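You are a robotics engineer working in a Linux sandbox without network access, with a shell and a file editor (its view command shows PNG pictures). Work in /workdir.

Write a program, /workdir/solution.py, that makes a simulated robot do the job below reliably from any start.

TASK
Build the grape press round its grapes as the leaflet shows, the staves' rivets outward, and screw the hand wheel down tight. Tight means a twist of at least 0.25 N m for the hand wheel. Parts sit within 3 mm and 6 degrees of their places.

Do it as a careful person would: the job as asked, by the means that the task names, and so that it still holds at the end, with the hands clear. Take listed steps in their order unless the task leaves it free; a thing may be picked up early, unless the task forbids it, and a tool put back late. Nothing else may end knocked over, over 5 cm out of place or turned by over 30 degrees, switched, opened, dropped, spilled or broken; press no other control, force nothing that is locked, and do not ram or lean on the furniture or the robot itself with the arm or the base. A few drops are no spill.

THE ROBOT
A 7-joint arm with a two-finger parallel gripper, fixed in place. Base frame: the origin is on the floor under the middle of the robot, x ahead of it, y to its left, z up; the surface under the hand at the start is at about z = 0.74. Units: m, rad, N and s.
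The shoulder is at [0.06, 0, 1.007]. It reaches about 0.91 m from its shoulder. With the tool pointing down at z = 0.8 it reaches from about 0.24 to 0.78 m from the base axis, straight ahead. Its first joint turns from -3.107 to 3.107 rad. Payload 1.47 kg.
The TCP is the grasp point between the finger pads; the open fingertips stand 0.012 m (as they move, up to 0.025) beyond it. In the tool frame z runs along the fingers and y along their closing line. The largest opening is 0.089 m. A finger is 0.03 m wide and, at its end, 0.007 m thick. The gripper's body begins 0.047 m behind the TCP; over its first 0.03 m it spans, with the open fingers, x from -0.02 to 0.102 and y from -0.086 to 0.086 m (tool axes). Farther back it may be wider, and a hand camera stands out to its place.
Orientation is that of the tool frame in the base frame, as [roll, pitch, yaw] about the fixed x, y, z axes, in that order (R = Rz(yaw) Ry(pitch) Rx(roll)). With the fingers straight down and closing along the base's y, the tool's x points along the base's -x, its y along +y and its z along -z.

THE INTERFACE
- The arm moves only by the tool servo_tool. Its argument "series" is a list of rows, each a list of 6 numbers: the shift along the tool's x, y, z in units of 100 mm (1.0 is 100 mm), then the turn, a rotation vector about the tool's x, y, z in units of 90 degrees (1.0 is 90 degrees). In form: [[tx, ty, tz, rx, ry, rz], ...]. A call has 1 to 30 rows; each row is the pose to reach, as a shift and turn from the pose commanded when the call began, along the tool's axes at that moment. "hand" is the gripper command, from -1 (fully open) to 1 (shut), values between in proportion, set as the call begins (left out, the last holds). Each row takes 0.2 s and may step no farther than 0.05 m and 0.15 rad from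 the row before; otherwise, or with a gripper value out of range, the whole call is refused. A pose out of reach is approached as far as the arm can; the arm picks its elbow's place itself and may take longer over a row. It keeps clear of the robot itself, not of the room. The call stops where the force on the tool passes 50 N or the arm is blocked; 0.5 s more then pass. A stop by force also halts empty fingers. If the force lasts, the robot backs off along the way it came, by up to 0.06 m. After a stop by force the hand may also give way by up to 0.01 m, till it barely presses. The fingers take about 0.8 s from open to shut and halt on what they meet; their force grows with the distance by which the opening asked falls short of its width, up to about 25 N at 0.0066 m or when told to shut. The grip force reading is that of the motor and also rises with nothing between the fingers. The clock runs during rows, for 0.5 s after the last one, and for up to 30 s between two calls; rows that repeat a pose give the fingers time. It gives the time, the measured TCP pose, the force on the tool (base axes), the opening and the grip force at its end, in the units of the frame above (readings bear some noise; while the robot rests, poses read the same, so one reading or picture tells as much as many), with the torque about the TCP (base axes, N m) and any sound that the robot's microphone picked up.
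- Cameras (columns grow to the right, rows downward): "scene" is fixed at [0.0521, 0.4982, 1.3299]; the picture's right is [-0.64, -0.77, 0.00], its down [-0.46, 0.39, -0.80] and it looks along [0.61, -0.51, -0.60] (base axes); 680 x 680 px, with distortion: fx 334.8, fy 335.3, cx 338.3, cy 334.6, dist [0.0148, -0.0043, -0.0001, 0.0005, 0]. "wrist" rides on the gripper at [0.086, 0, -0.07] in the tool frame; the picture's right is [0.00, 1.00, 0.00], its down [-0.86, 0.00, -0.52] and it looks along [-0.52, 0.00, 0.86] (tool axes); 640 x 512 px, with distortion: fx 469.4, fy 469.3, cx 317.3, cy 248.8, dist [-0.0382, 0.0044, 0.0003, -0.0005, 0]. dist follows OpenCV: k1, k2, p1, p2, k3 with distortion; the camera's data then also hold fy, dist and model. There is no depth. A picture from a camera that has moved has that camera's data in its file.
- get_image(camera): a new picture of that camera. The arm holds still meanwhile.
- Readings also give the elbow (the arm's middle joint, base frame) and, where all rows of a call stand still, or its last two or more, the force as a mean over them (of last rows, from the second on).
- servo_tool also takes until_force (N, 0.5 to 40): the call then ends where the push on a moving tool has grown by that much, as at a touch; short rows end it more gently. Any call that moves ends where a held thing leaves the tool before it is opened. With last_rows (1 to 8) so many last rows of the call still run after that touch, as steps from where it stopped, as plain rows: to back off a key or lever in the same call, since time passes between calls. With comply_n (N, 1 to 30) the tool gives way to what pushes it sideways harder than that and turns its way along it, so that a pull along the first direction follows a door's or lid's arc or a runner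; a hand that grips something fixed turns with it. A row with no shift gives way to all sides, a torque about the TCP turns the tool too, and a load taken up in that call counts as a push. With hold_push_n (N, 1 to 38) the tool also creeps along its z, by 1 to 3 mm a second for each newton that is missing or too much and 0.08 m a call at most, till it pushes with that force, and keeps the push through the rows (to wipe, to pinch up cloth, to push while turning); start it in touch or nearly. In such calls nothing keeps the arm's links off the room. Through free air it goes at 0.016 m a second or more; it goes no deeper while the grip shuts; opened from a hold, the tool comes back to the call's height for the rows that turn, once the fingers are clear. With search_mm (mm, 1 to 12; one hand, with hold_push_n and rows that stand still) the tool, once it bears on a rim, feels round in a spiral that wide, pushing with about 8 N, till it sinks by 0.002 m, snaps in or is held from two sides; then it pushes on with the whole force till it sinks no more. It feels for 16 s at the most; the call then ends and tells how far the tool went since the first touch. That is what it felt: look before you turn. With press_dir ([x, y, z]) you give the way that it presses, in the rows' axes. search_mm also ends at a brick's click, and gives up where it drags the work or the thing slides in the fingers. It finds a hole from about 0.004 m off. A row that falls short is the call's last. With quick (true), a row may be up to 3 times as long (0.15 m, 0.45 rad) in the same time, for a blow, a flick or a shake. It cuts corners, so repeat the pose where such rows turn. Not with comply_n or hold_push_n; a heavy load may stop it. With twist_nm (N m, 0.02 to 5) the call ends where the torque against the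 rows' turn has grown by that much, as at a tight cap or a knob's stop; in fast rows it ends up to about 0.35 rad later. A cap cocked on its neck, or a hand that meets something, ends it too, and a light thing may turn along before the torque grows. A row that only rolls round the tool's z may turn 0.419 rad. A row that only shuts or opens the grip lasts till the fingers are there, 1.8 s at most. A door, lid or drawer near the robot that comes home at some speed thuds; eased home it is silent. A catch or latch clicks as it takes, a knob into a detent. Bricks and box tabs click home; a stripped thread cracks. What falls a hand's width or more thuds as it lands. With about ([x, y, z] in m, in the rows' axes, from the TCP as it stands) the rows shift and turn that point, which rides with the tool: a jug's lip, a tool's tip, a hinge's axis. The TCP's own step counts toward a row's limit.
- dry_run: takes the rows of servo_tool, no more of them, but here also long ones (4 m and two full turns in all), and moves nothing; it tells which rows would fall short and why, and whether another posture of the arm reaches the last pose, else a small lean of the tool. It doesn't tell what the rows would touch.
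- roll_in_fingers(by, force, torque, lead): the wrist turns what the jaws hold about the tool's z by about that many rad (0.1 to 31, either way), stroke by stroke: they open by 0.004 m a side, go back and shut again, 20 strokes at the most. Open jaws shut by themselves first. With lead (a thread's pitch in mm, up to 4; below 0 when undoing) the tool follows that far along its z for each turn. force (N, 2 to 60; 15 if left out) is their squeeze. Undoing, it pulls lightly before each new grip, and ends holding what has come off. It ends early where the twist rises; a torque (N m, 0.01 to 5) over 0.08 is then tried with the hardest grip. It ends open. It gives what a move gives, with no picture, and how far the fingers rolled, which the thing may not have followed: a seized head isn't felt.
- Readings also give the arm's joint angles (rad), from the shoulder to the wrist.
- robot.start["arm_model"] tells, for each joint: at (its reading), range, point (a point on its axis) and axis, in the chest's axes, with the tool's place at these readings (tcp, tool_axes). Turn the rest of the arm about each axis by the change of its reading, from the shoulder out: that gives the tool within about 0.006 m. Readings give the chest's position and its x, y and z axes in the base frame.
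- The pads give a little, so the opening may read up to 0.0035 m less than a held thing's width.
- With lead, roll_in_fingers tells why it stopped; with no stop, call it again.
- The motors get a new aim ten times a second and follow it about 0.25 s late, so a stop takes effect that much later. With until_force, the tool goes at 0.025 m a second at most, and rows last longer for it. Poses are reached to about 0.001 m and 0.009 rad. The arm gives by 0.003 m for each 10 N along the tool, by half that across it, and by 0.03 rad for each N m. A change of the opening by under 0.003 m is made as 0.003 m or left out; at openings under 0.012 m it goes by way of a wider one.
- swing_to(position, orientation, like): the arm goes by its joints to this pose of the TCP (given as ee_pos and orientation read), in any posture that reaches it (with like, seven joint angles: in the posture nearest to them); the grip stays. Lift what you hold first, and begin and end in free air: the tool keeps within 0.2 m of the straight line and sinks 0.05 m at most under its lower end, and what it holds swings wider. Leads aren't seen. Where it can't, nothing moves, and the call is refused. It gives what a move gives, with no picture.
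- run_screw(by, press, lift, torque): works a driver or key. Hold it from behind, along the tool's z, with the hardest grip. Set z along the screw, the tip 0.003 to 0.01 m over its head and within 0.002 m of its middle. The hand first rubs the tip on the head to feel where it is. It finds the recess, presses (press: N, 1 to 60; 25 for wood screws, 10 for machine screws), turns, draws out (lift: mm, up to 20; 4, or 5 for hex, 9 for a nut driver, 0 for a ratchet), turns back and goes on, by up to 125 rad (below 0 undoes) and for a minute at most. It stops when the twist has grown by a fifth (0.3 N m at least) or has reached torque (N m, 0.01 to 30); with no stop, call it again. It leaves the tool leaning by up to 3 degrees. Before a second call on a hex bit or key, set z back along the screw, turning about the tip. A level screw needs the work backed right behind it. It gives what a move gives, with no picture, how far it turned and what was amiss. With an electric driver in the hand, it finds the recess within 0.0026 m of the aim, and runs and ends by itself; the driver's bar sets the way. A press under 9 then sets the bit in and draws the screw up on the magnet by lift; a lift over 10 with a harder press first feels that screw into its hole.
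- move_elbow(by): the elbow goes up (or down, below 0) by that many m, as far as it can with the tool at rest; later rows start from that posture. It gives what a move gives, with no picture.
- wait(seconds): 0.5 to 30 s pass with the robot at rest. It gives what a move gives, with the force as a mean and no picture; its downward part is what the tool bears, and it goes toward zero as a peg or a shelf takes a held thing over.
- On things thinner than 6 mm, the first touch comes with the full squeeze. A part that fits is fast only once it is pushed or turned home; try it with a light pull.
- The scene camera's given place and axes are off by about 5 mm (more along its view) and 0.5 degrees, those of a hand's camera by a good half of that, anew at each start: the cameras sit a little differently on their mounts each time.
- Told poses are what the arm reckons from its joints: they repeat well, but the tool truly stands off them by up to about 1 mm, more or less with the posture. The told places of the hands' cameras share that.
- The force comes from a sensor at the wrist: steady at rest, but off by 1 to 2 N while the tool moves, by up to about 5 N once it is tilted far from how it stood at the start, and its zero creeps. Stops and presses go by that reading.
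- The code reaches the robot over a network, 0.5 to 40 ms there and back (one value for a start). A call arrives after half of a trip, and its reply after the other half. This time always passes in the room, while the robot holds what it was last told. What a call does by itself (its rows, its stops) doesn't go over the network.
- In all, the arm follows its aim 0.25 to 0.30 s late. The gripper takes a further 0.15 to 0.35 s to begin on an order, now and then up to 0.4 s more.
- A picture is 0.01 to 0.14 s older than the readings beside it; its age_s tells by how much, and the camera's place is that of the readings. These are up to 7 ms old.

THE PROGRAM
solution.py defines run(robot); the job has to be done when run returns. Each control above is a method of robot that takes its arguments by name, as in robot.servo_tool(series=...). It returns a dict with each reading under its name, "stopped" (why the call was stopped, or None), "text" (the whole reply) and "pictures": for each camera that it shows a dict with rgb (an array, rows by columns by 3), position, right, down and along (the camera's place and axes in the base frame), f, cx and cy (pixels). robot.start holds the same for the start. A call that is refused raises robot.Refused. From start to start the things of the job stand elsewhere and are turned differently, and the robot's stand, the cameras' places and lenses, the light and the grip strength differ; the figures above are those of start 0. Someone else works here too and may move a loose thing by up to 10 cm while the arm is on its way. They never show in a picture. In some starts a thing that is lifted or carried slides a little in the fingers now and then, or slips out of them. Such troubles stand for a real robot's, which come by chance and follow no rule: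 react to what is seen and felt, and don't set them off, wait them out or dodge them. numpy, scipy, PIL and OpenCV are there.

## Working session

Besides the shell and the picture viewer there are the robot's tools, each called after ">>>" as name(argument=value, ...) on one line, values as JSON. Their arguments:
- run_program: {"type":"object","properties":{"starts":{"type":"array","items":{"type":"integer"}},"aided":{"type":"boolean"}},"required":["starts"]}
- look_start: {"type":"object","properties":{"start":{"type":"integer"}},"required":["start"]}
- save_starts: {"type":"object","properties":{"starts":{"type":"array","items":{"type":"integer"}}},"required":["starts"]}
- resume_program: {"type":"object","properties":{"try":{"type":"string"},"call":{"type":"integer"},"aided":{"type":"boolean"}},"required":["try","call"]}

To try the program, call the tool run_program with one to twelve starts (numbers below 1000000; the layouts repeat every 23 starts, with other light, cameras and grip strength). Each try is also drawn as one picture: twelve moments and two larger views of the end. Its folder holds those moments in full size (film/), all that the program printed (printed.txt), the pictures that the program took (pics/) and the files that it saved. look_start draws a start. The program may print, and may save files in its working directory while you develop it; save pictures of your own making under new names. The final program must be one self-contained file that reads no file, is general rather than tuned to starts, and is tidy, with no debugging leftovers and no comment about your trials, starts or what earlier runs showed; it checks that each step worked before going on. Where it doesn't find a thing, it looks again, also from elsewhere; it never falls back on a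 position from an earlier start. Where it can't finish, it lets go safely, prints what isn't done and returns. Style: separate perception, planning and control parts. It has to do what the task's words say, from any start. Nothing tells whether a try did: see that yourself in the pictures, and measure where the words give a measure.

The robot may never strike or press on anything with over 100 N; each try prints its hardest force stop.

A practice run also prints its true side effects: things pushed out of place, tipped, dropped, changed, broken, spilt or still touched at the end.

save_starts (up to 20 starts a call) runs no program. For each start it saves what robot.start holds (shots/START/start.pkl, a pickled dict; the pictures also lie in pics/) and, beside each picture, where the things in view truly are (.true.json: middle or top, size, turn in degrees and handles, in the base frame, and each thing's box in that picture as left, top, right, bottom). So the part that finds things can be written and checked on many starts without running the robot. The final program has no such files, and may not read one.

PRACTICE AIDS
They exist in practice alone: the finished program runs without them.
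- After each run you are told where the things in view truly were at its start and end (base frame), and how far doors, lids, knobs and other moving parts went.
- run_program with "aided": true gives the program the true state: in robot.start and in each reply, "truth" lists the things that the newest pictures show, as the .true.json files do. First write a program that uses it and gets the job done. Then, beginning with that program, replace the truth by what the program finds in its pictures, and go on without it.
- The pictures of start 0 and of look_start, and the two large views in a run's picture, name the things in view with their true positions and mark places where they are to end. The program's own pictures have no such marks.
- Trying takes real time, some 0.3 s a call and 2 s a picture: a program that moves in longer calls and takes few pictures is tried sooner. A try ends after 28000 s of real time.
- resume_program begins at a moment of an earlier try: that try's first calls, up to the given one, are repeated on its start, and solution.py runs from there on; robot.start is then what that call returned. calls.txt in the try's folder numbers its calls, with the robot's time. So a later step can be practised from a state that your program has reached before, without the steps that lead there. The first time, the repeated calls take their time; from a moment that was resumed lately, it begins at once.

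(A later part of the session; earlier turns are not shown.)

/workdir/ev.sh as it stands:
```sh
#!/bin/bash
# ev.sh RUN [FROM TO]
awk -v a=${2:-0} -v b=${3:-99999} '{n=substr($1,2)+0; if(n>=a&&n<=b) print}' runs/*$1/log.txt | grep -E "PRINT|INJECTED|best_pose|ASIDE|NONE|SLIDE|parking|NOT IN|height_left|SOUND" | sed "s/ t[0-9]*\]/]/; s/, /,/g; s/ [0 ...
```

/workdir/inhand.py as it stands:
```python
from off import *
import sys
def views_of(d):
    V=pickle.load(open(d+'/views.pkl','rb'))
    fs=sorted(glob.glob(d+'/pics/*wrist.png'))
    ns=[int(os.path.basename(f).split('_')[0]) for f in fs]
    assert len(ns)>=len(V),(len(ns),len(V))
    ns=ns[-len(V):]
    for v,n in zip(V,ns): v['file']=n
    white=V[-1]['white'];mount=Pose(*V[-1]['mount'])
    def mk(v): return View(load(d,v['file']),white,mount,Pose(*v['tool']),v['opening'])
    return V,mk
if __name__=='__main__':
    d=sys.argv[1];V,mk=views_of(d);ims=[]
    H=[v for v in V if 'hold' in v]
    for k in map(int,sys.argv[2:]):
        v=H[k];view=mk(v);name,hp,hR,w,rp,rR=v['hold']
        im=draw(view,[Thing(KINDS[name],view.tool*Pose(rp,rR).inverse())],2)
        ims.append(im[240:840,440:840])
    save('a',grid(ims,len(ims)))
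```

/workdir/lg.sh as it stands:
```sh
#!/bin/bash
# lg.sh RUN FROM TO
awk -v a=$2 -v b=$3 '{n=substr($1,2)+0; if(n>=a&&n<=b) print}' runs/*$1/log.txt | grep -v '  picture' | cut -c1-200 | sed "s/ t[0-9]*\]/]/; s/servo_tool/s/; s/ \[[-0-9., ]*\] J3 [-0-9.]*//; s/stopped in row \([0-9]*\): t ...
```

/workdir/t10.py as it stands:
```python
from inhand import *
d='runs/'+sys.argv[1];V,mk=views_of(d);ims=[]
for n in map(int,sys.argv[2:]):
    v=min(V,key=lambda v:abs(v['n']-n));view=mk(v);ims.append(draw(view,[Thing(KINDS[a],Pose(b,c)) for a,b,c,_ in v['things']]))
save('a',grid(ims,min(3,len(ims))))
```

```bash
cd /workdir; for s in 242 105 104; do echo == $s; ./ev.sh 029_start$s | grep -v "NOT IN" | head -42; done
```

```text
== 242
[238] INJECTED DROP hoop (497.9,92.4,259.8,28.7,t0.3)
[238] PRINT hoop: injected drop
[276] best_pose hoop (511.2,122.6,78.1,-15.4,t89.9) | truth press hoop d[0.3,-1.6,0.1] yaw -15.0 tilt 90
[276] hoop from (511.2,122.6,78.1,-15.4,t89.9) lean 1.20 roll 2.1 open 24 to (418.1,219.5,0.0,120.0) ASIDE
[279] hoop from (511.9,123.3,78.1,-15.1,t89.9) lean 1.20 roll 2.1 open 24 to (418.1,219.5,0.0,120.0) ASIDE
[314] hoop from (550.8,1.5,116.0,85.0) lean 0.00 roll 1.3 open 19 to (549.9,-1.2,116.0,89.9) SLIDE
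[318] hoop from (551.1,1.4,116.0,85.0) lean 0.00 roll 1.3 open 19 to (549.9,-1.2,116.0,89.9) SLIDE
[351] INJECTED DROP half plate (447.8,-260.7,272.9,-110.8,t0.4)
[351] PRINT half plate: injected drop
[371] best_pose half plate (467.1,-267.1,0.0,-149.0) | truth half plate d[-0.9,-0.8,0.5] yaw -149.0 tilt 0
[381] INJECTED DROP half plate (495.7,-199.8,271.9,-62.7,t0.1)
[381] PRINT half plate: injected drop
[404] best_pose half plate (511.3,-182.3,0.0,-101.5) | truth half plate d[-0.8,-1.0,0.5] yaw -101.0 tilt 0
[429] INJECTED DROP dark block (413.0,-410.2,275.5,-5.9,t7.4)
[429] PRINT dark block: injected drop
[449] best_pose dark block (390.1,-337.9,0.0,156.2) | truth dark block d[-172.9,80.1,0.0] yaw -85.0 tilt 0
[488] PRINT cross block: the fingers met something on their way down
[520] PRINT washer: the part left the fingers
[540] best_pose washer (548.8,313.7,0.0,-19.0) | T d[-1.2,243.7,-83.5] yaw 90.0 tilt 0
[549] INJECTED DROP washer (549.1,314.7,193.2,31.8,t0.4)
[549] PRINT washer: injected drop
[569] best_pose washer (549.1,313.7,0.0,169.5) | T d[-0.9,243.7,-83.5] yaw 90.0 tilt 0
[593] INJECTED DROP hand wheel (502.9,474.2,214.7,52.4,t0.4)
[593] PRINT hand wheel: injected drop
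[613] best_pose hand wheel (568.9,481.7,24.0,-58.8) | T d[18.9,411.7,-79.0] yaw 90.0 tilt 0
[613] hand wheel from (568.9,481.7,24.0,-58.8) lean 1.14 roll 0.2 open 72 to (551.9,308.3,24.8,-30.0,t90.0) ASIDE
[616] hand wheel from (568.4,481.4,24.0,-59.1) lean 1.14 roll 0.2 open 72 to (551.9,308.3,24.8,-30.0,t90.0) ASIDE
[627] hand wheel from (551.9,308.3,24.8,-30.0,t90.0) lean 0.67 roll 2.6 open 70 to (545.9,297.9,0.0,120.0) ASIDE
[631] hand wheel from (553.5,313.3,24.8,-28.6,t90.0) lean 0.67 roll 2.6 open 70 to (545.9,297.9,0.0,120.0) ASIDE
[673] height_left left -1.1
[678] PRINT The press is built and tight.
== 105
[100] INJECTED DROP stave (583.9,-7.4,285.9,30.0,t0.1)
[100] PRINT stave: injected drop
[137] best_pose stave (543.3,-78.1,12.2,-101.4,t63.0) | T d[1.9,0.3,1.1] yaw -102.0 tilt 63
[137] stave from (543.3,-78.1,12.2,-101.4,t63.0) lean 0.09 roll 0.0 open 28 to (525.1,-118.8,0.0,-90.0) ASIDE
[140] stave from (543.2,-78.3,12.2,-101.4,t63.0) lean 0.09 roll 0.0 open 28 to (525.1,-118.8,0.0,-90.0) ASIDE
[161] PRINT stave: the pose wasn't reached
[161] parking_move stave (525.1,-118.8,0.0,-90.0)
[169] PRINT stave: the pose wasn't reached
[180] PRINT withdrawing: the pose wasn't reached
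[180] PRINT Not done: stave,hoop,half plate,dark block,cross block,washer,hand wheel.
== 104
[230] INJECTED DROP hoop (487.6,112.5,260.7,27.9,t0.7)
[230] PRINT hoop: injected drop
[250] best_pose hoop (525.2,71.8,81.2,-135.8,t73.7) | truth press hoop d[0.4,1.0,0.5] yaw 44.0 tilt 74
[255] PRINT hoop: the fingers met something on their way down
[278] best_pose hoop (523.5,69.0,81.8,45.2,t73.8) | truth press hoop d[0.6,1.1,1.0] yaw 45.0 tilt 74
[283] PRINT hoop: the fingers met something on their way down
[303] best_pose hoop (526.0,70.9,80.2,38.5,t75.7) | truth press hoop d[0.4,1.2,0.2] yaw 38.0 tilt 76
[347] INJECTED DROP half plate (548.6,-3.2,272.5,81.6,t0.2)
[347] PRINT half plate: injected drop
[367] best_pose half plate NONE
[459] PRINT looking round: there is no clear path
[468] best_pose half plate NONE
[471] PRINT looking round: there is no clear path
[471] best_pose half plate (480.2,787.2,59.1,-61.5,t85.7) | T d[-39.1,700.4,-33.8] yaw 90.0 tilt 1
[471] half plate NONE
[471] clearing_move half plate (480.2,787.2,59.1,-61.5,t85.7) ASIDE NONE
[474] PRINT looking round: there is no clear path
[475] best_pose half plate (671.1,830.7,59.5,28.5,t90.0) | T d[156.6,759.9,-31.5] yaw 90.0 tilt 1
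[475] PRINT half plate: no grip was found
[475] half plate NONE
[475] clearing_move half plate (671.1,830.7,59.5,28.5,t90.0) ASIDE NONE
[475] PRINT looking round: there is no clear path
[476] best_pose half plate (707.9,851.8,2.6,-49.5,t85.4) | T d[168.0,764.6,-59.7] yaw 90.0 tilt 1
[476] PRINT half plate: no grip was found
[476] half plate NONE
[476] clearing_move half plate (707.9,851.8,2.6,-49.5,t85.4) ASIDE NONE
[476] PRINT looking round: there is no clear path
[477] best_pose half plate (674.2,832.5,55.2,28.1,t89.9) | T d[159.6,761.4,-34.0] yaw 90.0 tilt 1
[477] PRINT half plate: no grip was found
[477] half plate NONE
[477] clearing_move half plate (674.2,832.5,55.2,28.1,t89.9) ASIDE NONE
[477] PRINT looking round: there is no clear path
[478] best_pose half plate (686.3,837.4,18.2,28.3,t89.1) | T d[154.3,757.2,-44.3] yaw 90.0 tilt 1
[478] PRINT half plate: no grip was found
[478] half plate NONE
[478] clearing_move half plate (686.3,837.4,18.2,28.3,t89.1) ASIDE NONE
[478] PRINT looking round: there is no clear path
[479] best_pose half plate (706.4,850.2,-1.1,-7.8,t87.8) | T d[166.7,764.4,-62.5] yaw 90.0 tilt 1
[479] PRINT half plate: no grip was found
[479] half plate NONE
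[479] clearing_move half plate (706.4,850.2,-1.1,-7.8,t87.8) ASIDE NONE
[479] PRINT looking round: there is no clear path
```

```bash
cd /workdir && ./lg.sh 029_start242 348 353; ./lg.sh 029_start242 378 383;  ./lg.sh 029_start242 404 422; echo; ./lg.sh 029_start106 299 304; ./lg.sh 029_start106 360 365; ls runs/029_start242; grep -c SOUND runs/029_start*/log.txt
```

```text
[348] s 5 {uf15.0} (434.3,-277.2,66.2,-125.9,t0.3) w16.0 F [0.0,0.2,-1.1] 
[349] s 13 {} (434.4,-277.3,272.7,-125.8,t0.3) w16.0 F [-0.2,0.3,-1.3] 
[350] s 4 {} (439.6,-272.1,271.9,-120.8,t0.3) w16.0 F [-0.4,0.4,-1.0] 
[351] s 3 {h0.37} (447.8,-260.7,272.9,-110.8,t0.4) w27.5 F [-0.2,0.2,-0.5] 
[351] INJECTED DROP half plate (447.8,-260.7,272.9,-110.8,t0.4)
[351] PRINT half plate: injected drop
[352] s 3 {h0.24} (447.8,-260.8,273.0,-110.8,t0.4) w33.7 F [-0.2,0.3,-0.5] 
[353] s 6 {} (448.0,-260.9,332.9,-110.8,t0.5) w33.7 F [0.0,0.1,-0.6] 
[378] s 5 {uf15.0} (439.9,-283.3,65.6,-133.8,t0.3) w16.0 F [-0.3,0.3,-1.0] 
[379] s 13 {} (440.7,-283.6,272.2,-133.8,t0.2) w16.0 F [-0.3,0.6,-1.1] 
[380] s 14 {} (481.7,-225.4,271.8,-82.8,t0.1) w16.0 F [-0.2,0.4,-1.0] 
[381] s 3 {h0.37} (495.7,-199.8,271.9,-62.7,t0.1) w27.5 F [-0.2,0.3,-0.5] 
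[381] INJECTED DROP half plate (495.7,-199.8,271.9,-62.7,t0.1)
[381] PRINT half plate: injected drop
[382] s 3 {h0.24} (495.5,-200.2,271.9,-62.7,t0.1) w33.7 F [-0.4,0.2,-0.6] 
[383] s 6 {} (495.4,-200.6,332.1,-62.7,t0.1) w33.7 F [-0.1,0.4,-0.2] 
[404] best_pose half plate (511.3,-182.3,0.0,-101.5,t0.0) up [0.0,-0.0,1.0] | truth half plate d[-0.8,-1.0,0.5] yaw -101.0 tilt 0
[404] note_place half plate NOT IN PLACE
[404] next_move half plate from (511.3,-182.3,0.0,-101.5,t0.0) lean 0.00 roll 1.3 open 34 to (549.9,-1.2,105.5,89.9,t0.0) drop 0 
[405] s 11 {h0.23} (504.5,-214.5,283.2,-101.6,t0.2) w34.4 F [-0.5,0.5,0.0] 
[406] s 5 {} (504.9,-212.5,113.9,-101.6,t0.2) w34.4 F [-0.2,0.4,-0.4] 
[407] near half plate 0.92 d[0.0,0.0,0.0]r[0.0,0.0,0.0]
[407] refine half plate (511.1,-182.0,0.0,-101.5,t0.0) fit 0.95 d[-0.2,0.3,-0.0]r[0.0,-0.0,-0.1]
[407] next_move half plate from (511.1,-182.0,0.0,-101.5,t0.0) lean 0.00 roll 1.3 open 34 to (549.9,-1.2,105.5,89.9,t0.0) drop 0 
[408] s 2 {h0.23} (504.8,-214.1,114.1,-101.6,t0.2) w34.4 F [-0.3,0.4,-0.3] 
[409] s 16 {uf5.0} (504.6,-214.0,44.4,-101.2,t0.4) w34.4 F [-0.4,0.4,-0.4] 
[410] s 3 {h1.0} (504.5,-213.9,44.3,-101.2,t0.3) w16.0 F [-0.6,0.4,-0.3] 
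[411] s 5 {uf15.0} (504.8,-213.9,65.7,-101.2,t0.4) w16.0 F [-0.4,0.3,-0.9] 
[412] s 13 {} (505.4,-214.2,272.3,-101.2,t0.3) w16.0 F [-0.3,0.3,-0.9] 
[413] s 28 {} (551.9,-10.5,273.0,57.2,t0.2) w16.0 F [-0.3,0.4,-0.9] 
[414] s 11 {} (550.4,30.7,272.3,90.4,t0.3) w16.0 F [-0.3,0.5,-1.0] 
[415] hold_seen half plate d[-0.9,0.3,-0.2]r[-0.2,-0.3,-0.3]
[416] s 3 {} (549.1,31.7,252.5,89.9,t0.7) w16.0 F [-0.5,0.5,-0.8] 
[417] s 26 {uf5.0} (550.1,31.9,150.2,89.9,t0.4) w16.0 F [-0.1,0.6,0.1] touch26
[417] lower left 0.6
[418] s 3 {h0.54} (550.0,31.9,150.2,89.9,t0.4) w20.9 F [-0.2,0.6,0.1] 
[419] s 3 {} (549.9,32.2,241.0,89.9,t0.3) w20.9 F [-0.3,0.2,-0.2] 
[420] seat_pose half plate n1 fit 0.90 d[0.2,-0.5,0.0]r[0.0,0.0,-0.1] | truth half plate d[0.2,-1.4,0.0] yaw 90.0 tilt 0
[420] seat_pose half plate n1 fit 0.93 d[0.1,-0.8,-0.0]r[0.0,-0.0,-0.0] | truth half plate d[0.0,-1.8,0.0] yaw -89.0 tilt 0
[420] next_move dark block from (441.3,-414.4,0.0,-5.5,t0.0) lean 0.12 roll 0.8 open 42 to (574.9,-1.3,121.5,-90.1,t0.0) drop 13 
[421] s 16 {h0.05} (412.2,-412.0,240.1,-5.5,t6.3) w41.6 F [-0.6,0.3,0.0] 
[422] s 4 {} (412.4,-412.3,109.3,-5.4,t6.7) w41.6 F [-0.4,0.3,-0.1] 

[299] s 5 {uf15.0} (379.1,-173.6,66.2,65.5,t0.4) w15.9 F [-0.3,-0.4,-0.2] 
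[300] s 13 {} (379.6,-173.3,272.6,65.5,t0.4) w15.9 F [-0.1,-0.4,-0.2] 
[301] s 24 {} (534.1,-14.8,271.6,-70.0,t0.4) w15.9 F [-0.3,-0.9,0.6] 
[302] s 3 {h0.37} (543.4,6.2,272.5,-83.2,t0.4) w27.6 F [-0.3,-0.4,0.5] 
[302] INJECTED DROP half plate (543.4,6.2,272.5,-83.2,t0.4)
[302] PRINT half plate: injected drop
[303] s 3 {h0.24} (543.4,6.2,272.4,-83.2,t0.4) w33.6 F [-0.1,-0.3,0.4] 
[304] s 6 {} (543.1,5.7,332.3,-83.2,t0.4) w33.6 F [-0.5,-0.5,0.2] 
[360] s 2 {} (638.7,-86.4,66.4,30.3,t53.5) w15.9 F [-0.4,-0.3,0.2] 
[361] s 5 {uf15.0} (639.0,-86.5,88.6,30.3,t53.5) w15.9 F [-0.5,-0.4,0.0] 
[362] s 6 {} (629.8,-85.9,194.2,30.3,t53.5) w15.9 F [-0.5,-0.1,-0.3] 
[363] s 3 {h0.37} (626.0,-84.2,259.1,30.2,t53.5) w27.6 F [-0.2,-0.4,0.1] 
[363] INJECTED DROP half plate (626.0,-84.2,259.1,30.2,t53.5)
[363] PRINT half plate: injected drop
[364] s 3 {h0.24} (626.2,-84.3,260.2,30.2,t53.5) w33.6 F [-0.3,-0.4,0.5] 
[365] s 6 {} (625.1,-83.1,321.0,29.9,t53.7) w33.6 F [-0.4,-0.4,0.8] 
calls.txt
film
film.png
log.txt
pics
printed.txt
solution.py
views.pkl
runs/029_start102/log.txt:0
runs/029_start103/log.txt:0
runs/029_start104/log.txt:0
runs/029_start105/log.txt:0
runs/029_start106/log.txt:0
runs/029_start107/log.txt:0
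runs/029_start212/log.txt:0
runs/029_start218/log.txt:0
runs/029_start225/log.txt:0
runs/029_start232/log.txt:0
runs/029_start242/log.txt:0
runs/029_start97/log.txt:0
```

```bash
cd /workdir && ./lg.sh 029_start105 140 180 | head -60; for s in 97 218; do echo == $s; ./ev.sh 029_start$s | grep -v "NOT IN" | head -32; done
```

```text
[140] near stave 0.78 d[0.0,0.0,0.0]r[0.0,0.0,0.0]
[140] refine stave (543.2,-78.3,12.2,-101.4,t63.0) fit 0.67 d[-0.0,-0.1,0.0]r[0.0,0.0,0.0]
[140] next_move stave from (543.2,-78.3,12.2,-101.4,t63.0) lean 0.09 roll 0.0 open 28 to (525.1,-118.8,0.0,-90.0,t0.0) drop 0 ASIDE
[141] s 2 {h0.38} (637.3,-101.5,147.5,-11.3,t5.0) w27.7 F [0.1,0.0,0.5] 
[142] s 16 {uf5.0} (636.9,-100.0,77.9,-11.3,t5.0) w27.7 F [0.0,0.1,0.3] 
[143] s 3 {h1.0} (636.9,-100.0,77.9,-11.3,t5.0) w9.4 F [-0.2,0.1,0.5] 
[144] s 5 {uf15.0} (636.6,-99.8,100.0,-11.3,t4.9) w9.4 F [0.0,0.0,0.0] 
[145] s 6 {} (636.8,-99.7,190.8,-11.3,t4.9) w9.4 F [0.0,0.0,0.1] 
[146] s 17 {} (509.6,-115.7,190.2,0.5,t65.4) w9.4 F [-0.4,0.2,-0.1] 
[147] s 4 {} (509.9,-117.4,145.0,1.2,t65.3) w9.4 F [-0.5,0.2,-0.1] 
[148] hold_seen stave d[0.1,-0.0,0.1]r[0.0,0.2,0.1]
[149] s 2 {} (510.7,-117.1,135.6,0.4,t65.0) w9.4 F [-0.3,0.1,0.1] 
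[150] s 7 {uf5.0} (511.0,-116.6,117.5,0.7,t65.1) w9.4 F [-0.5,0.1,1.4] touch6
[150] lower left 2.0
[151] s 3 {h0.66} (510.8,-116.5,117.3,0.8,t65.1) w14.8 F [-0.4,0.2,0.3] 
[152] s 3 {} (510.4,-116.0,207.4,0.7,t65.1) w14.8 F [-0.6,0.2,0.2] 
[152] next_move stave from (525.1,-118.8,0.0,-90.0,t0.0) lean 0.00 roll 0.2 open 28 to (585.0,-8.9,36.0,-60.0,t0.0) drop 0 
[153] s 10 {h0.38} (525.0,-116.4,207.1,0.0,t0.3) w28.1 F [-0.2,-0.1,0.2] 
[154] s 2 {} (524.7,-116.6,179.6,-0.1,t0.2) w28.1 F [0.2,0.1,0.5] 
[155] near stave 0.80 d[-3.0,1.5,0.0]r[0.0,0.0,0.0]
[155] refine stave (523.3,-117.5,0.0,-89.5,t0.0) fit 0.52 d[1.2,-0.2,0.0]r[-0.0,0.0,0.5]
[155] next_move stave from (523.3,-117.5,0.0,-89.5,t0.0) lean 0.00 roll 0.3 open 28 to (585.0,-8.9,36.0,-60.0,t0.0) drop 0 
[156] s 2 {h0.38} (524.1,-115.9,179.6,0.4,t0.2) w28.1 F [0.0,0.0,0.3] 
[157] s 16 {uf5.0} (523.3,-115.1,109.6,0.4,t0.1) w28.1 F [0.1,0.0,0.3] 
[158] s 3 {h1.0} (523.3,-115.0,109.5,0.4,t0.4) w9.4 F [0.1,0.0,0.3] 
[159] s 5 {uf15.0} (523.2,-115.0,132.1,0.4,t0.4) w8.6 F [0.1,-0.1,-0.1] 
[160] s 10 {} (524.1,-115.0,286.2,0.5,t0.4) w8.6 F [0.2,0.0,0.1] 
[161] s 8 {} (542.6,-84.7,284.4,9.4,t0.5) w8.6 F [-0.2,0.6,-0.3] 
[161] PRINT stave: the pose wasn't reached
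[161] parking_move stave (525.1,-118.8,0.0,-90.0,t0.0)
[162] s 3 {} (524.6,-116.7,285.0,-0.3,t0.5) w8.6 F [0.2,0.0,0.1] 
[163] s 9 {} (525.0,-116.2,139.2,-0.2,t0.5) w8.6 F [0.1,0.1,0.2] 
[164] hold_seen stave d[0.2,-0.1,0.1]r[-0.3,-0.4,-0.4]
[165] s 2 {} (525.0,-116.3,130.0,-0.3,t0.3) w8.6 F [0.0,0.0,0.2] 
[166] s 7 {uf5.0} (525.2,-116.5,109.7,-0.3,t0.3) w8.6 F [-0.1,0.1,0.9] touch7
[166] lower left 0.1
[167] s 3 {h0.66} (525.2,-116.4,109.8,-0.3,t0.3) w14.8 F [0.2,0.1,0.4] 
[168] s 3 {} (524.5,-116.4,200.1,-0.2,t0.3) w14.8 F [0.0,0.1,0.2] 
[168] next_move stave from (525.1,-118.8,0.0,-90.0,t0.0) lean 0.00 roll 0.2 open 28 to (585.0,-8.9,36.0,-60.0,t0.0) drop 0 
[169] s 6 {} (523.9,-115.7,316.7,-0.6,t0.5) w14.8 F [0.0,0.2,-0.1] 
[169] PRINT stave: the pose wasn't reached
[169] next_move stave from (525.1,-118.8,0.0,-90.0,t0.0) lean 0.00 roll 0.2 open 28 to (585.0,-8.9,36.0,-60.0,t0.0) drop 0 
[170] s 4 {} (523.3,-115.6,319.0,-0.6,t1.0) w14.8 F [-0.1,0.0,0.2] 
[170] PRINT stave: the pose wasn't reached
[170] next_move stave from (525.1,-118.8,0.0,-90.0,t0.0) lean 0.00 roll 0.2 open 28 to (585.0,-8.9,36.0,-60.0,t0.0) drop 0 
[171] s 4 {} (522.4,-115.0,321.6,-0.6,t1.0) w14.8 F [0.0,0.0,0.4] 
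[171] PRINT stave: the pose wasn't reached
[171] next_move stave from (525.1,-118.8,0.0,-90.0,t0.0) lean 0.00 roll 0.2 open 28 to (585.0,-8.9,36.0,-60.0,t0.0) drop 0 
[172] s 4 {} (521.3,-115.3,323.8,-0.6,t1.2) w14.8 F [0.0,-0.2,0.4] 
[172] PRINT stave: the pose wasn't reached
[172] next_move stave from (525.1,-118.8,0.0,-90.0,t0.0) lean 0.00 roll 0.2 open 28 to (585.0,-8.9,36.0,-60.0,t0.0) drop 0 
[173] s 4 {} (520.7,-114.7,326.9,-0.7,t1.6) w14.8 F [-0.1,0.0,0.2] 
[173] PRINT stave: the pose wasn't reached
[173] next_move stave from (525.1,-118.8,0.0,-90.0,t0.0) lean 0.00 roll 0.2 open 28 to (585.0,-8.9,36.0,-60.0,t0.0) drop 0 
[174] s 4 {} (520.3,-113.7,328.5,-0.6,t1.6) w14.8 F [0.1,-0.1,0.3] 
[174] PRINT stave: the pose wasn't reached
[174] next_move stave from (525.1,-118.8,0.0,-90.0,t0.0) lean 0.00 roll 0.2 open 28 to (585.0,-8.9,36.0,-60.0,t0.0) drop 0 
[175] s 4 {} (519.8,-114.2,330.8,-0.6,t1.6) w14.8 F [0.0,-0.1,0.4] 
[175] PRINT stave: the pose wasn't reached
[175] next_move stave from (525.1,-118.8,0.0,-90.0,t0.0) lean 0.00 roll 0.2 open 28 to (585.0,-8.9,36.0,-60.0,t0.0) drop 0 
== 97
[222] INJECTED DROP stave (569.9,79.1,296.2,69.6,t15.3)
[222] PRINT stave: injected drop
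[260] best_pose stave (401.9,132.8,13.0,-147.2,t90.0) | T d[0.8,-0.4,0.0] yaw -147.0 tilt 90
[260] stave from (401.9,132.8,13.0,-147.2,t90.0) lean 0.00 roll 1.2 open 32 esc [-0.01 0.006 0. ] to (433.3,260.5,13.0,-60.0,t90.0) ASIDE
[263] stave from (401.9,132.6,13.0,-147.2,t90.0) lean 0.00 roll 1.2 open 32 esc [-0.01 0.006 0. ] to (433.3,260.5,13.0,-60.0,t90.0) ASIDE
[277] stave from (433.3,260.5,13.0,-60.0,t90.0) lean 0.38 roll 0.1 open 32 to (480.9,288.0,0.0,-60.0) ASIDE
[280] stave from (434.4,260.7,13.0,-59.8,t90.0) lean 0.38 roll 0.1 open 32 to (480.9,288.0,0.0,-60.0) ASIDE
[368] INJECTED DROP dark block (568.1,-29.1,290.1,52.4,t3.6)
[368] PRINT dark block: injected drop
[406] best_pose dark block NONE
[666] PRINT looking round: there is no clear path
[666] best_pose dark block NONE
[669] PRINT looking round: there is no clear path
[674] best_pose dark block NONE
[674] PRINT no dark block was found
[677] PRINT Not done: dark block,cross block,washer,hand wheel.
== 218
[147] INJECTED DROP stave (692.5,-126.1,286.2,40.1,t0.1)
[147] PRINT stave: injected drop
[167] best_pose stave (705.4,-157.7,35.9,-53.6,t77.5) | T d[-0.5,0.4,-0.0] yaw -54.0 tilt 103
[167] stave NONE
[230] stave from (705.4,-157.7,35.9,-53.6,t77.5) lean 0.03 roll 0.8 open 32 to (491.4,-147.4,13.0,-120.0,t90.0) ASIDE
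[233] stave from (705.8,-157.7,35.9,-53.3,t77.5) lean 0.03 roll 0.8 open 32 to (491.4,-147.4,13.0,-120.0,t90.0) ASIDE
[245] stave from (491.4,-147.4,13.0,-120.0,t90.0) lean 0.38 roll 0.2 open 32 to (539.1,-174.9,0.0,-120.0) ASIDE
[248] stave from (490.8,-146.8,13.0,-120.0,t90.0) lean 0.38 roll 0.2 open 32 to (539.1,-174.9,0.0,-120.0) ASIDE
[320] half plate from (822.9,-311.1,0.0,-123.9) lean 0.52 roll 0.1 open 34 to (544.9,-172.3,0.0,-120.0) ASIDE
[323] half plate from (822.1,-310.3,0.0,-123.8) lean 0.52 roll 0.1 open 34 to (544.9,-172.3,0.0,-120.0) ASIDE
[330] INJECTED DROP half plate (674.4,-271.2,108.0,-16.9,t29.8)
[330] PRINT half plate: injected drop
[352] best_pose half plate (730.5,-269.9,0.0,-120.7) | truth half plate d[-1.0,-0.1,0.5] yaw -121.0 tilt 0
[362] PRINT half plate: the fingers closed to 0 mm
[369] half plate from (766.0,-362.3,0.0,-116.6) lean 0.38 roll 0.1 open 34 to (544.9,-172.3,0.0,-120.0) ASIDE
[372] half plate from (765.6,-362.5,0.0,-116.3) lean 0.38 roll 0.1 open 34 to (544.9,-172.3,0.0,-120.0) ASIDE
[408] INJECTED DROP dark block (448.0,44.2,274.3,46.9,t4.0)
[408] PRINT dark block: injected drop
[449] best_pose dark block (444.0,-148.4,0.0,-149.4) | T d[-121.0,-188.4,-79.0] yaw -120.0 tilt 0
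[474] PRINT dark block: the part left the fingers
[515] best_pose dark block (489.1,-314.5,0.0,-41.4) | truth dark block d[-0.9,-0.5,0.0] yaw -41.0 tilt 0
[541] PRINT cross block: the part left the fingers
[561] best_pose cross block (526.8,-94.3,0.0,-50.2) | T d[-38.2,-134.3,-80.0] yaw -120.0 tilt 0
[569] PRINT cross block: the part left the fingers
[589] best_pose cross block (527.5,-85.9,18.0,-24.8,t90.0) | T d[-32.9,-115.9,-73.0] yaw -120.0 tilt 0
[598] cross block from (527.5,-85.9,18.0,-24.8,t90.0) lean 0.38 roll 0.7 open 0 to (470.3,-126.3,18.0,-24.8,t90.0) ASIDESLIDE
[601] cross block from (527.3,-87.0,18.0,-24.6,t90.0) lean 0.38 roll 0.7 open 0 to (470.2,-127.5,18.0,-24.6,t90.0) ASIDESLIDE
[605] cross block from (470.2,-127.5,18.0,-24.6,t90.0) lean 0.38 roll 0.1 open 0 to (438.4,-112.9,18.0,-24.6,t90.0) ASIDESLIDE
[626] best_pose cross block (510.2,-107.3,18.0,-173.3,t90.0) | T d[-53.6,-158.3,-73.0] yaw -120.0 tilt 0
[626] cross block from (510.2,-107.3,18.0,-173.3,t90.0) lean 0.38 roll 0.3 open 0 to (440.6,-115.5,18.0,-173.3,t90.0) ASIDESLIDE
[650] best_pose cross block (512.7,-129.0,18.0,-173.1,t90.0) | T d[-53.6,-158.0,-73.0] yaw -120.0 tilt 0
[650] cross block from (512.7,-129.0,18.0,-173.1,t90.0) lean 0.38 roll 0.3 open 0 to (443.2,-137.3,18.0,-173.1,t90.0) ASIDESLIDE
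```

```bash
cd /workdir && for s in 212 102; do echo == $s; ./ev.sh 029_start$s | grep -v "NOT IN" | head -52; done; sed -n '145,148p;152,153p;160,162p;169,171p' runs/029_start105/calls.txt | cut -c1-200
```

```text
== 212
[67] INJECTED DROP stave (567.4,-6.9,286.1,-29.9,t0.2)
[67] PRINT stave: injected drop
[108] best_pose stave (384.7,45.5,7.0,-129.9,t90.0) | T d[0.7,0.6,0.0] yaw -128.0 tilt 90
[108] stave from (384.7,45.5,7.0,-129.9,t90.0) lean 0.80 roll 1.9 open 44 to (530.4,-95.4,0.0,-90.0) ASIDE
[112] stave from (384.9,45.6,7.0,-130.0,t90.0) lean 0.80 roll 1.9 open 44 to (530.4,-95.4,0.0,-90.0) ASIDE
[329] INJECTED DROP half plate (600.3,83.3,273.9,-59.9,t6.7)
[329] PRINT half plate: injected drop
[349] best_pose half plate (601.2,63.4,100.3,85.6,t38.1) | truth half plate d[2.2,-8.2,9.6] yaw 88.0 tilt 0
[349] half plate NONE
[357] PRINT half plate: the part left the fingers
[377] best_pose half plate (535.6,-377.9,0.0,21.7) | truth half plate d[0.8,1.3,0.5] yaw 22.0 tilt 0
[377] half plate NONE
[393] clearing_move half plate (601.2,63.4,100.3,85.6,t38.1) ASIDE NONE
[411] best_pose half plate (600.4,54.9,106.7,87.7,t0.4) | truth half plate d[0.6,1.3,1.0] yaw 88.0 tilt 0
[411] PRINT half plate: no grip was found
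[411] half plate from (600.4,54.9,106.7,87.7,t0.4) lean 0.01 roll 0.8 open 20 to (600.5,51.2,105.5,90.1) SLIDE
[415] half plate from (600.2,54.8,106.7,87.6,t0.4) lean 0.01 roll 0.8 open 20 to (600.5,51.2,105.5,90.1) SLIDE
[457] cross block from (841.0,-292.2,0.0,124.1) lean 0.66 roll 0.6 open 54 to (520.4,-282.3,0.0,150.0) ASIDE
[460] cross block from (840.0,-292.3,0.0,124.0) lean 0.66 roll 0.6 open 54 to (520.4,-282.3,0.0,150.0) ASIDE
[467] INJECTED DROP cross block (720.7,-284.6,75.8,-48.3,t36.1)
[467] PRINT cross block: injected drop
[487] best_pose cross block (767.6,-303.1,0.0,-46.9) | T d[132.6,-293.1,-80.0] yaw -60.0 tilt 0
[527] INJECTED DROP hand wheel (602.1,79.7,249.8,16.9,t0.2)
[527] PRINT hand wheel: injected drop
[547] best_pose hand wheel (602.2,91.7,143.3,135.6,t44.4) | truth half plate d[1.8,21.1,27.9] yaw 90.0 tilt 0
[559] hand wheel NONE
[559] clearing_move hand wheel (602.2,91.7,143.3,135.6,t44.4) ASIDE NONE
[577] best_pose hand wheel (602.8,111.9,157.8,57.2,t52.6) | truth half plate d[1.1,23.5,26.5] yaw 90.0 tilt 0
[577] PRINT hand wheel: no grip was found
[577] hand wheel NONE
[577] clearing_move hand wheel (602.8,111.9,157.8,57.2,t52.6) ASIDE NONE
[598] best_pose hand wheel (599.2,110.7,159.7,-43.0,t44.8) | truth half plate d[0.7,23.4,27.2] yaw 90.0 tilt 0
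[598] PRINT hand wheel: no grip was found
[598] hand wheel NONE
[598] clearing_move hand wheel (599.2,110.7,159.7,-43.0,t44.8) ASIDE NONE
[616] best_pose hand wheel (602.5,92.6,143.3,-42.2,t43.3) | truth half plate d[0.8,21.7,28.0] yaw 90.0 tilt 0
[616] PRINT hand wheel: no grip was found
[616] hand wheel NONE
[616] clearing_move hand wheel (602.5,92.6,143.3,-42.2,t43.3) ASIDE NONE
[637] best_pose hand wheel (601.0,111.3,158.2,-130.1,t50.6) | truth half plate d[2.1,23.1,26.6] yaw 90.0 tilt 0
[637] PRINT hand wheel: no grip was found
[637] hand wheel NONE
[637] clearing_move hand wheel (601.0,111.3,158.2,-130.1,t50.6) ASIDE NONE
[655] best_pose hand wheel (603.0,111.6,159.0,57.8,t48.1) | truth half plate d[1.5,23.8,27.0] yaw 90.0 tilt 0
[655] PRINT hand wheel: no grip was found
[655] hand wheel NONE
[655] clearing_move hand wheel (603.0,111.6,159.0,57.8,t48.1) ASIDE NONE
[673] best_pose hand wheel (603.1,111.7,156.9,56.8,t53.8) | truth half plate d[1.2,23.2,25.8] yaw 90.0 tilt 0
[673] PRINT hand wheel: no grip was found
[673] hand wheel NONE
[673] clearing_move hand wheel (603.1,111.7,156.9,56.8,t53.8) ASIDE NONE
[694] best_pose hand wheel (601.2,111.4,160.3,136.6,t47.0) | truth half plate d[1.1,23.6,28.1] yaw 90.0 tilt 0
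== 102
[165] INJECTED DROP stave (560.0,202.7,285.1,-2.9,t0.1)
[165] PRINT stave: injected drop
[185] best_pose stave (574.0,251.7,0.0,83.7) | T d[-0.0,1.7,0.0] yaw 84.0 tilt 0
[273] INJECTED DROP hoop (434.9,233.3,245.6,15.7,t0.3)
[273] PRINT hoop: injected drop
[293] best_pose hoop (406.4,291.5,0.0,71.6) | truth press hoop d[0.4,1.5,0.0] yaw -108.0 tilt 0
[330] PRINT half plate: the fingers closed to 0 mm
[347] INJECTED DROP half plate (375.7,-177.5,256.1,74.6,t0.2)
[347] PRINT half plate: injected drop
[385] best_pose half plate (384.5,-86.5,0.0,47.0) | truth half plate d[0.2,0.7,0.5] yaw 47.0 tilt 0
[410] INJECTED DROP dark block (502.9,-311.3,168.2,18.2,t6.7)
[410] PRINT dark block: injected drop
[433] best_pose dark block (526.5,-337.3,0.0,-161.9) | truth dark block d[-90.5,-118.3,0.0] yaw -170.0 tilt 0
[493] INJECTED DROP washer (367.2,489.4,252.0,64.1,t0.2)
[493] PRINT washer: injected drop
[513] best_pose washer (343.4,508.4,0.0,47.9) | T d[-171.6,348.4,-83.5] yaw 121.0 tilt 1
[538] INJECTED DROP hand wheel (551.6,107.4,251.4,20.4,t0.1)
[538] PRINT hand wheel: injected drop
[558] best_pose hand wheel (552.0,145.9,156.1,20.1,t63.2) | truth half plate d[-0.6,27.5,26.7] yaw 90.0 tilt 0
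[567] dark block NONE
[567] parking_move washer (466.0,308.6,0.0,30.0)
[567] clearing_move washer (550.4,101.6,167.5,0.1) ASIDE (466.0,308.6,0.0,30.0)
[570] dark block NONE
[570] parking_move washer (466.0,308.6,0.0,30.0)
[570] clearing_move washer (549.5,99.8,167.5,0.1) ASIDE (466.0,308.6,0.0,30.0)
[582] dark block NONE
[582] parking_move cross block (546.2,-234.9,0.0,-30.0)
[582] clearing_move cross block (550.3,101.1,145.5,-0.2) ASIDE (546.2,-234.9,0.0,-30.0)
[585] dark block NONE
[585] parking_move cross block (546.2,-234.9,0.0,-30.0)
[585] clearing_move cross block (548.8,101.1,145.5,4.1) ASIDE (546.2,-234.9,0.0,-30.0)
[590] PRINT dark block: the part left the fingers
[610] best_pose cross block (550.6,102.3,146.9,-174.8,t0.2) | truth press hoop d[-0.4,-1.8,33.9] yaw -91.0 tilt 0
[622] dark block NONE
[622] parking_move cross block (546.2,-234.9,0.0,150.0)
[622] clearing_move cross block (550.6,102.3,146.9,-174.8,t0.2) ASIDE (546.2,-234.9,0.0,150.0)
[625] dark block NONE
[625] parking_move cross block (546.2,-234.9,0.0,150.0)
[625] clearing_move cross block (550.4,102.3,146.9,-174.8,t0.2) ASIDE (546.2,-234.9,0.0,150.0)
[637] dark block from (522.6,99.1,121.5,-80.7) lean 0.38 roll 0.1 open 0 to (530.6,100.4,121.5,-80.7) SLIDE
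[640] dark block from (522.1,98.7,121.5,-80.6) lean 0.38 roll 0.1 open 0 to (530.7,100.1,121.5,-80.6) SLIDE
[651] dark block from (524.5,98.0,121.5,-79.6) lean 0.38 roll 0.1 open 0 to (531.5,99.3,121.5,-79.6) SLIDE
[654] dark block from (524.0,97.9,121.5,-79.6) lean 0.38 roll 0.1 open 0 to (531.4,99.3,121.5,-79.6) SLIDE
[665] dark block from (527.6,97.3,121.5,-81.1) lean 0.38 roll 0.0 open 0 to (521.4,96.4,121.5,-81.1) SLIDE
[668] dark block from (527.1,97.2,121.5,-81.1) lean 0.38 roll 0.0 open 0 to (521.4,96.4,121.5,-81.1) SLIDE
[679] dark block from (524.6,97.4,121.5,-85.8) lean 0.38 roll 1.6 open 0 to (524.3,101.4,121.5,-85.8) SLIDE
[682] dark block from (524.7,98.0,121.5,-85.7) lean 0.38 roll 1.6 open 0 to (524.4,101.4,121.5,-85.7) SLIDE
[694] dark block from (521.4,103.6,121.5,-81.8) lean 0.38 roll 0.1 open 0 to (529.4,104.8,121.5,-81.8) SLIDE
[697] dark block from (520.9,102.8,121.5,-81.8) lean 0.38 roll 0.1 open 0 to (529.5,104.0,121.5,-81.8) SLIDE
[708] dark block from (521.0,101.5,121.5,-77.6) lean 0.38 roll 0.0 open 0 to (531.6,103.8,121.5,-77.6) SLIDE
[711] dark block from (520.4,101.2,121.5,-77.7) lean 0.38 roll 0.0 open 0 to (531.7,103.6,121.5,-77.7) SLIDE
[722] dark block from (522.1,101.2,121.5,-76.7) lean 0.38 roll 0.0 open 0 to (532.2,103.6,121.5,-76.7) SLIDE
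145 279.8 s servo_tool
146 283.8 s servo_tool
147 285.2 s servo_tool
148 285.3 s get_image
152 291.5 s servo_tool
153 294.3 s servo_tool
160 306.3 s servo_tool
161 307.5 s servo_tool
162 308.8 s servo_tool
169 318.8 s servo_tool
170 319.8 s servo_tool
171 320.7 s servo_tool
```

```bash
cd /workdir && OMP_NUM_THREADS=1 python3 t10.py 029_start212 561 564 567 && cp v/a.png v/b.png && OMP_NUM_THREADS=1 python3 t10.py 029_start102 543 546 640 && python3 -c "
import cv2,numpy as np
cv2.imwrite('v/a.png',np.vstack([cv2.imread('v/b.png'),cv2.imread('v/a.png')]))"; grep -n "J3" runs/029_start105/log.txt | sed -n '100,135p' | sed 's/.*\[\([0-9]*\) t.*J3/\1/' | cut -c1-10 | tr '\n' ' '
```

```text
138 -0.6  139 -0.5  141 -0.5  142 -0.5  143 -0.5  144 -0.5  145 -0.6  146 -0.5  147 -0.6  149 -0.6  150 -0.6 s 151 -0.6  152 -0.5  153 -1.8  154 -1.8  156 -1.8  157 -1.9  158 -1.9  159 -1.8  160 -1.9  161 -2.0  162 -2.0  163 -2.1  165 -2.1  166 -2.1 s 167 -2.1  168 -2.1  169 -2.2  170 -2.2  171 -2.2  172 -2.2  173 -2.2  174 -2.2  175 -2.2  176 -2.2  177 -2.2  
```

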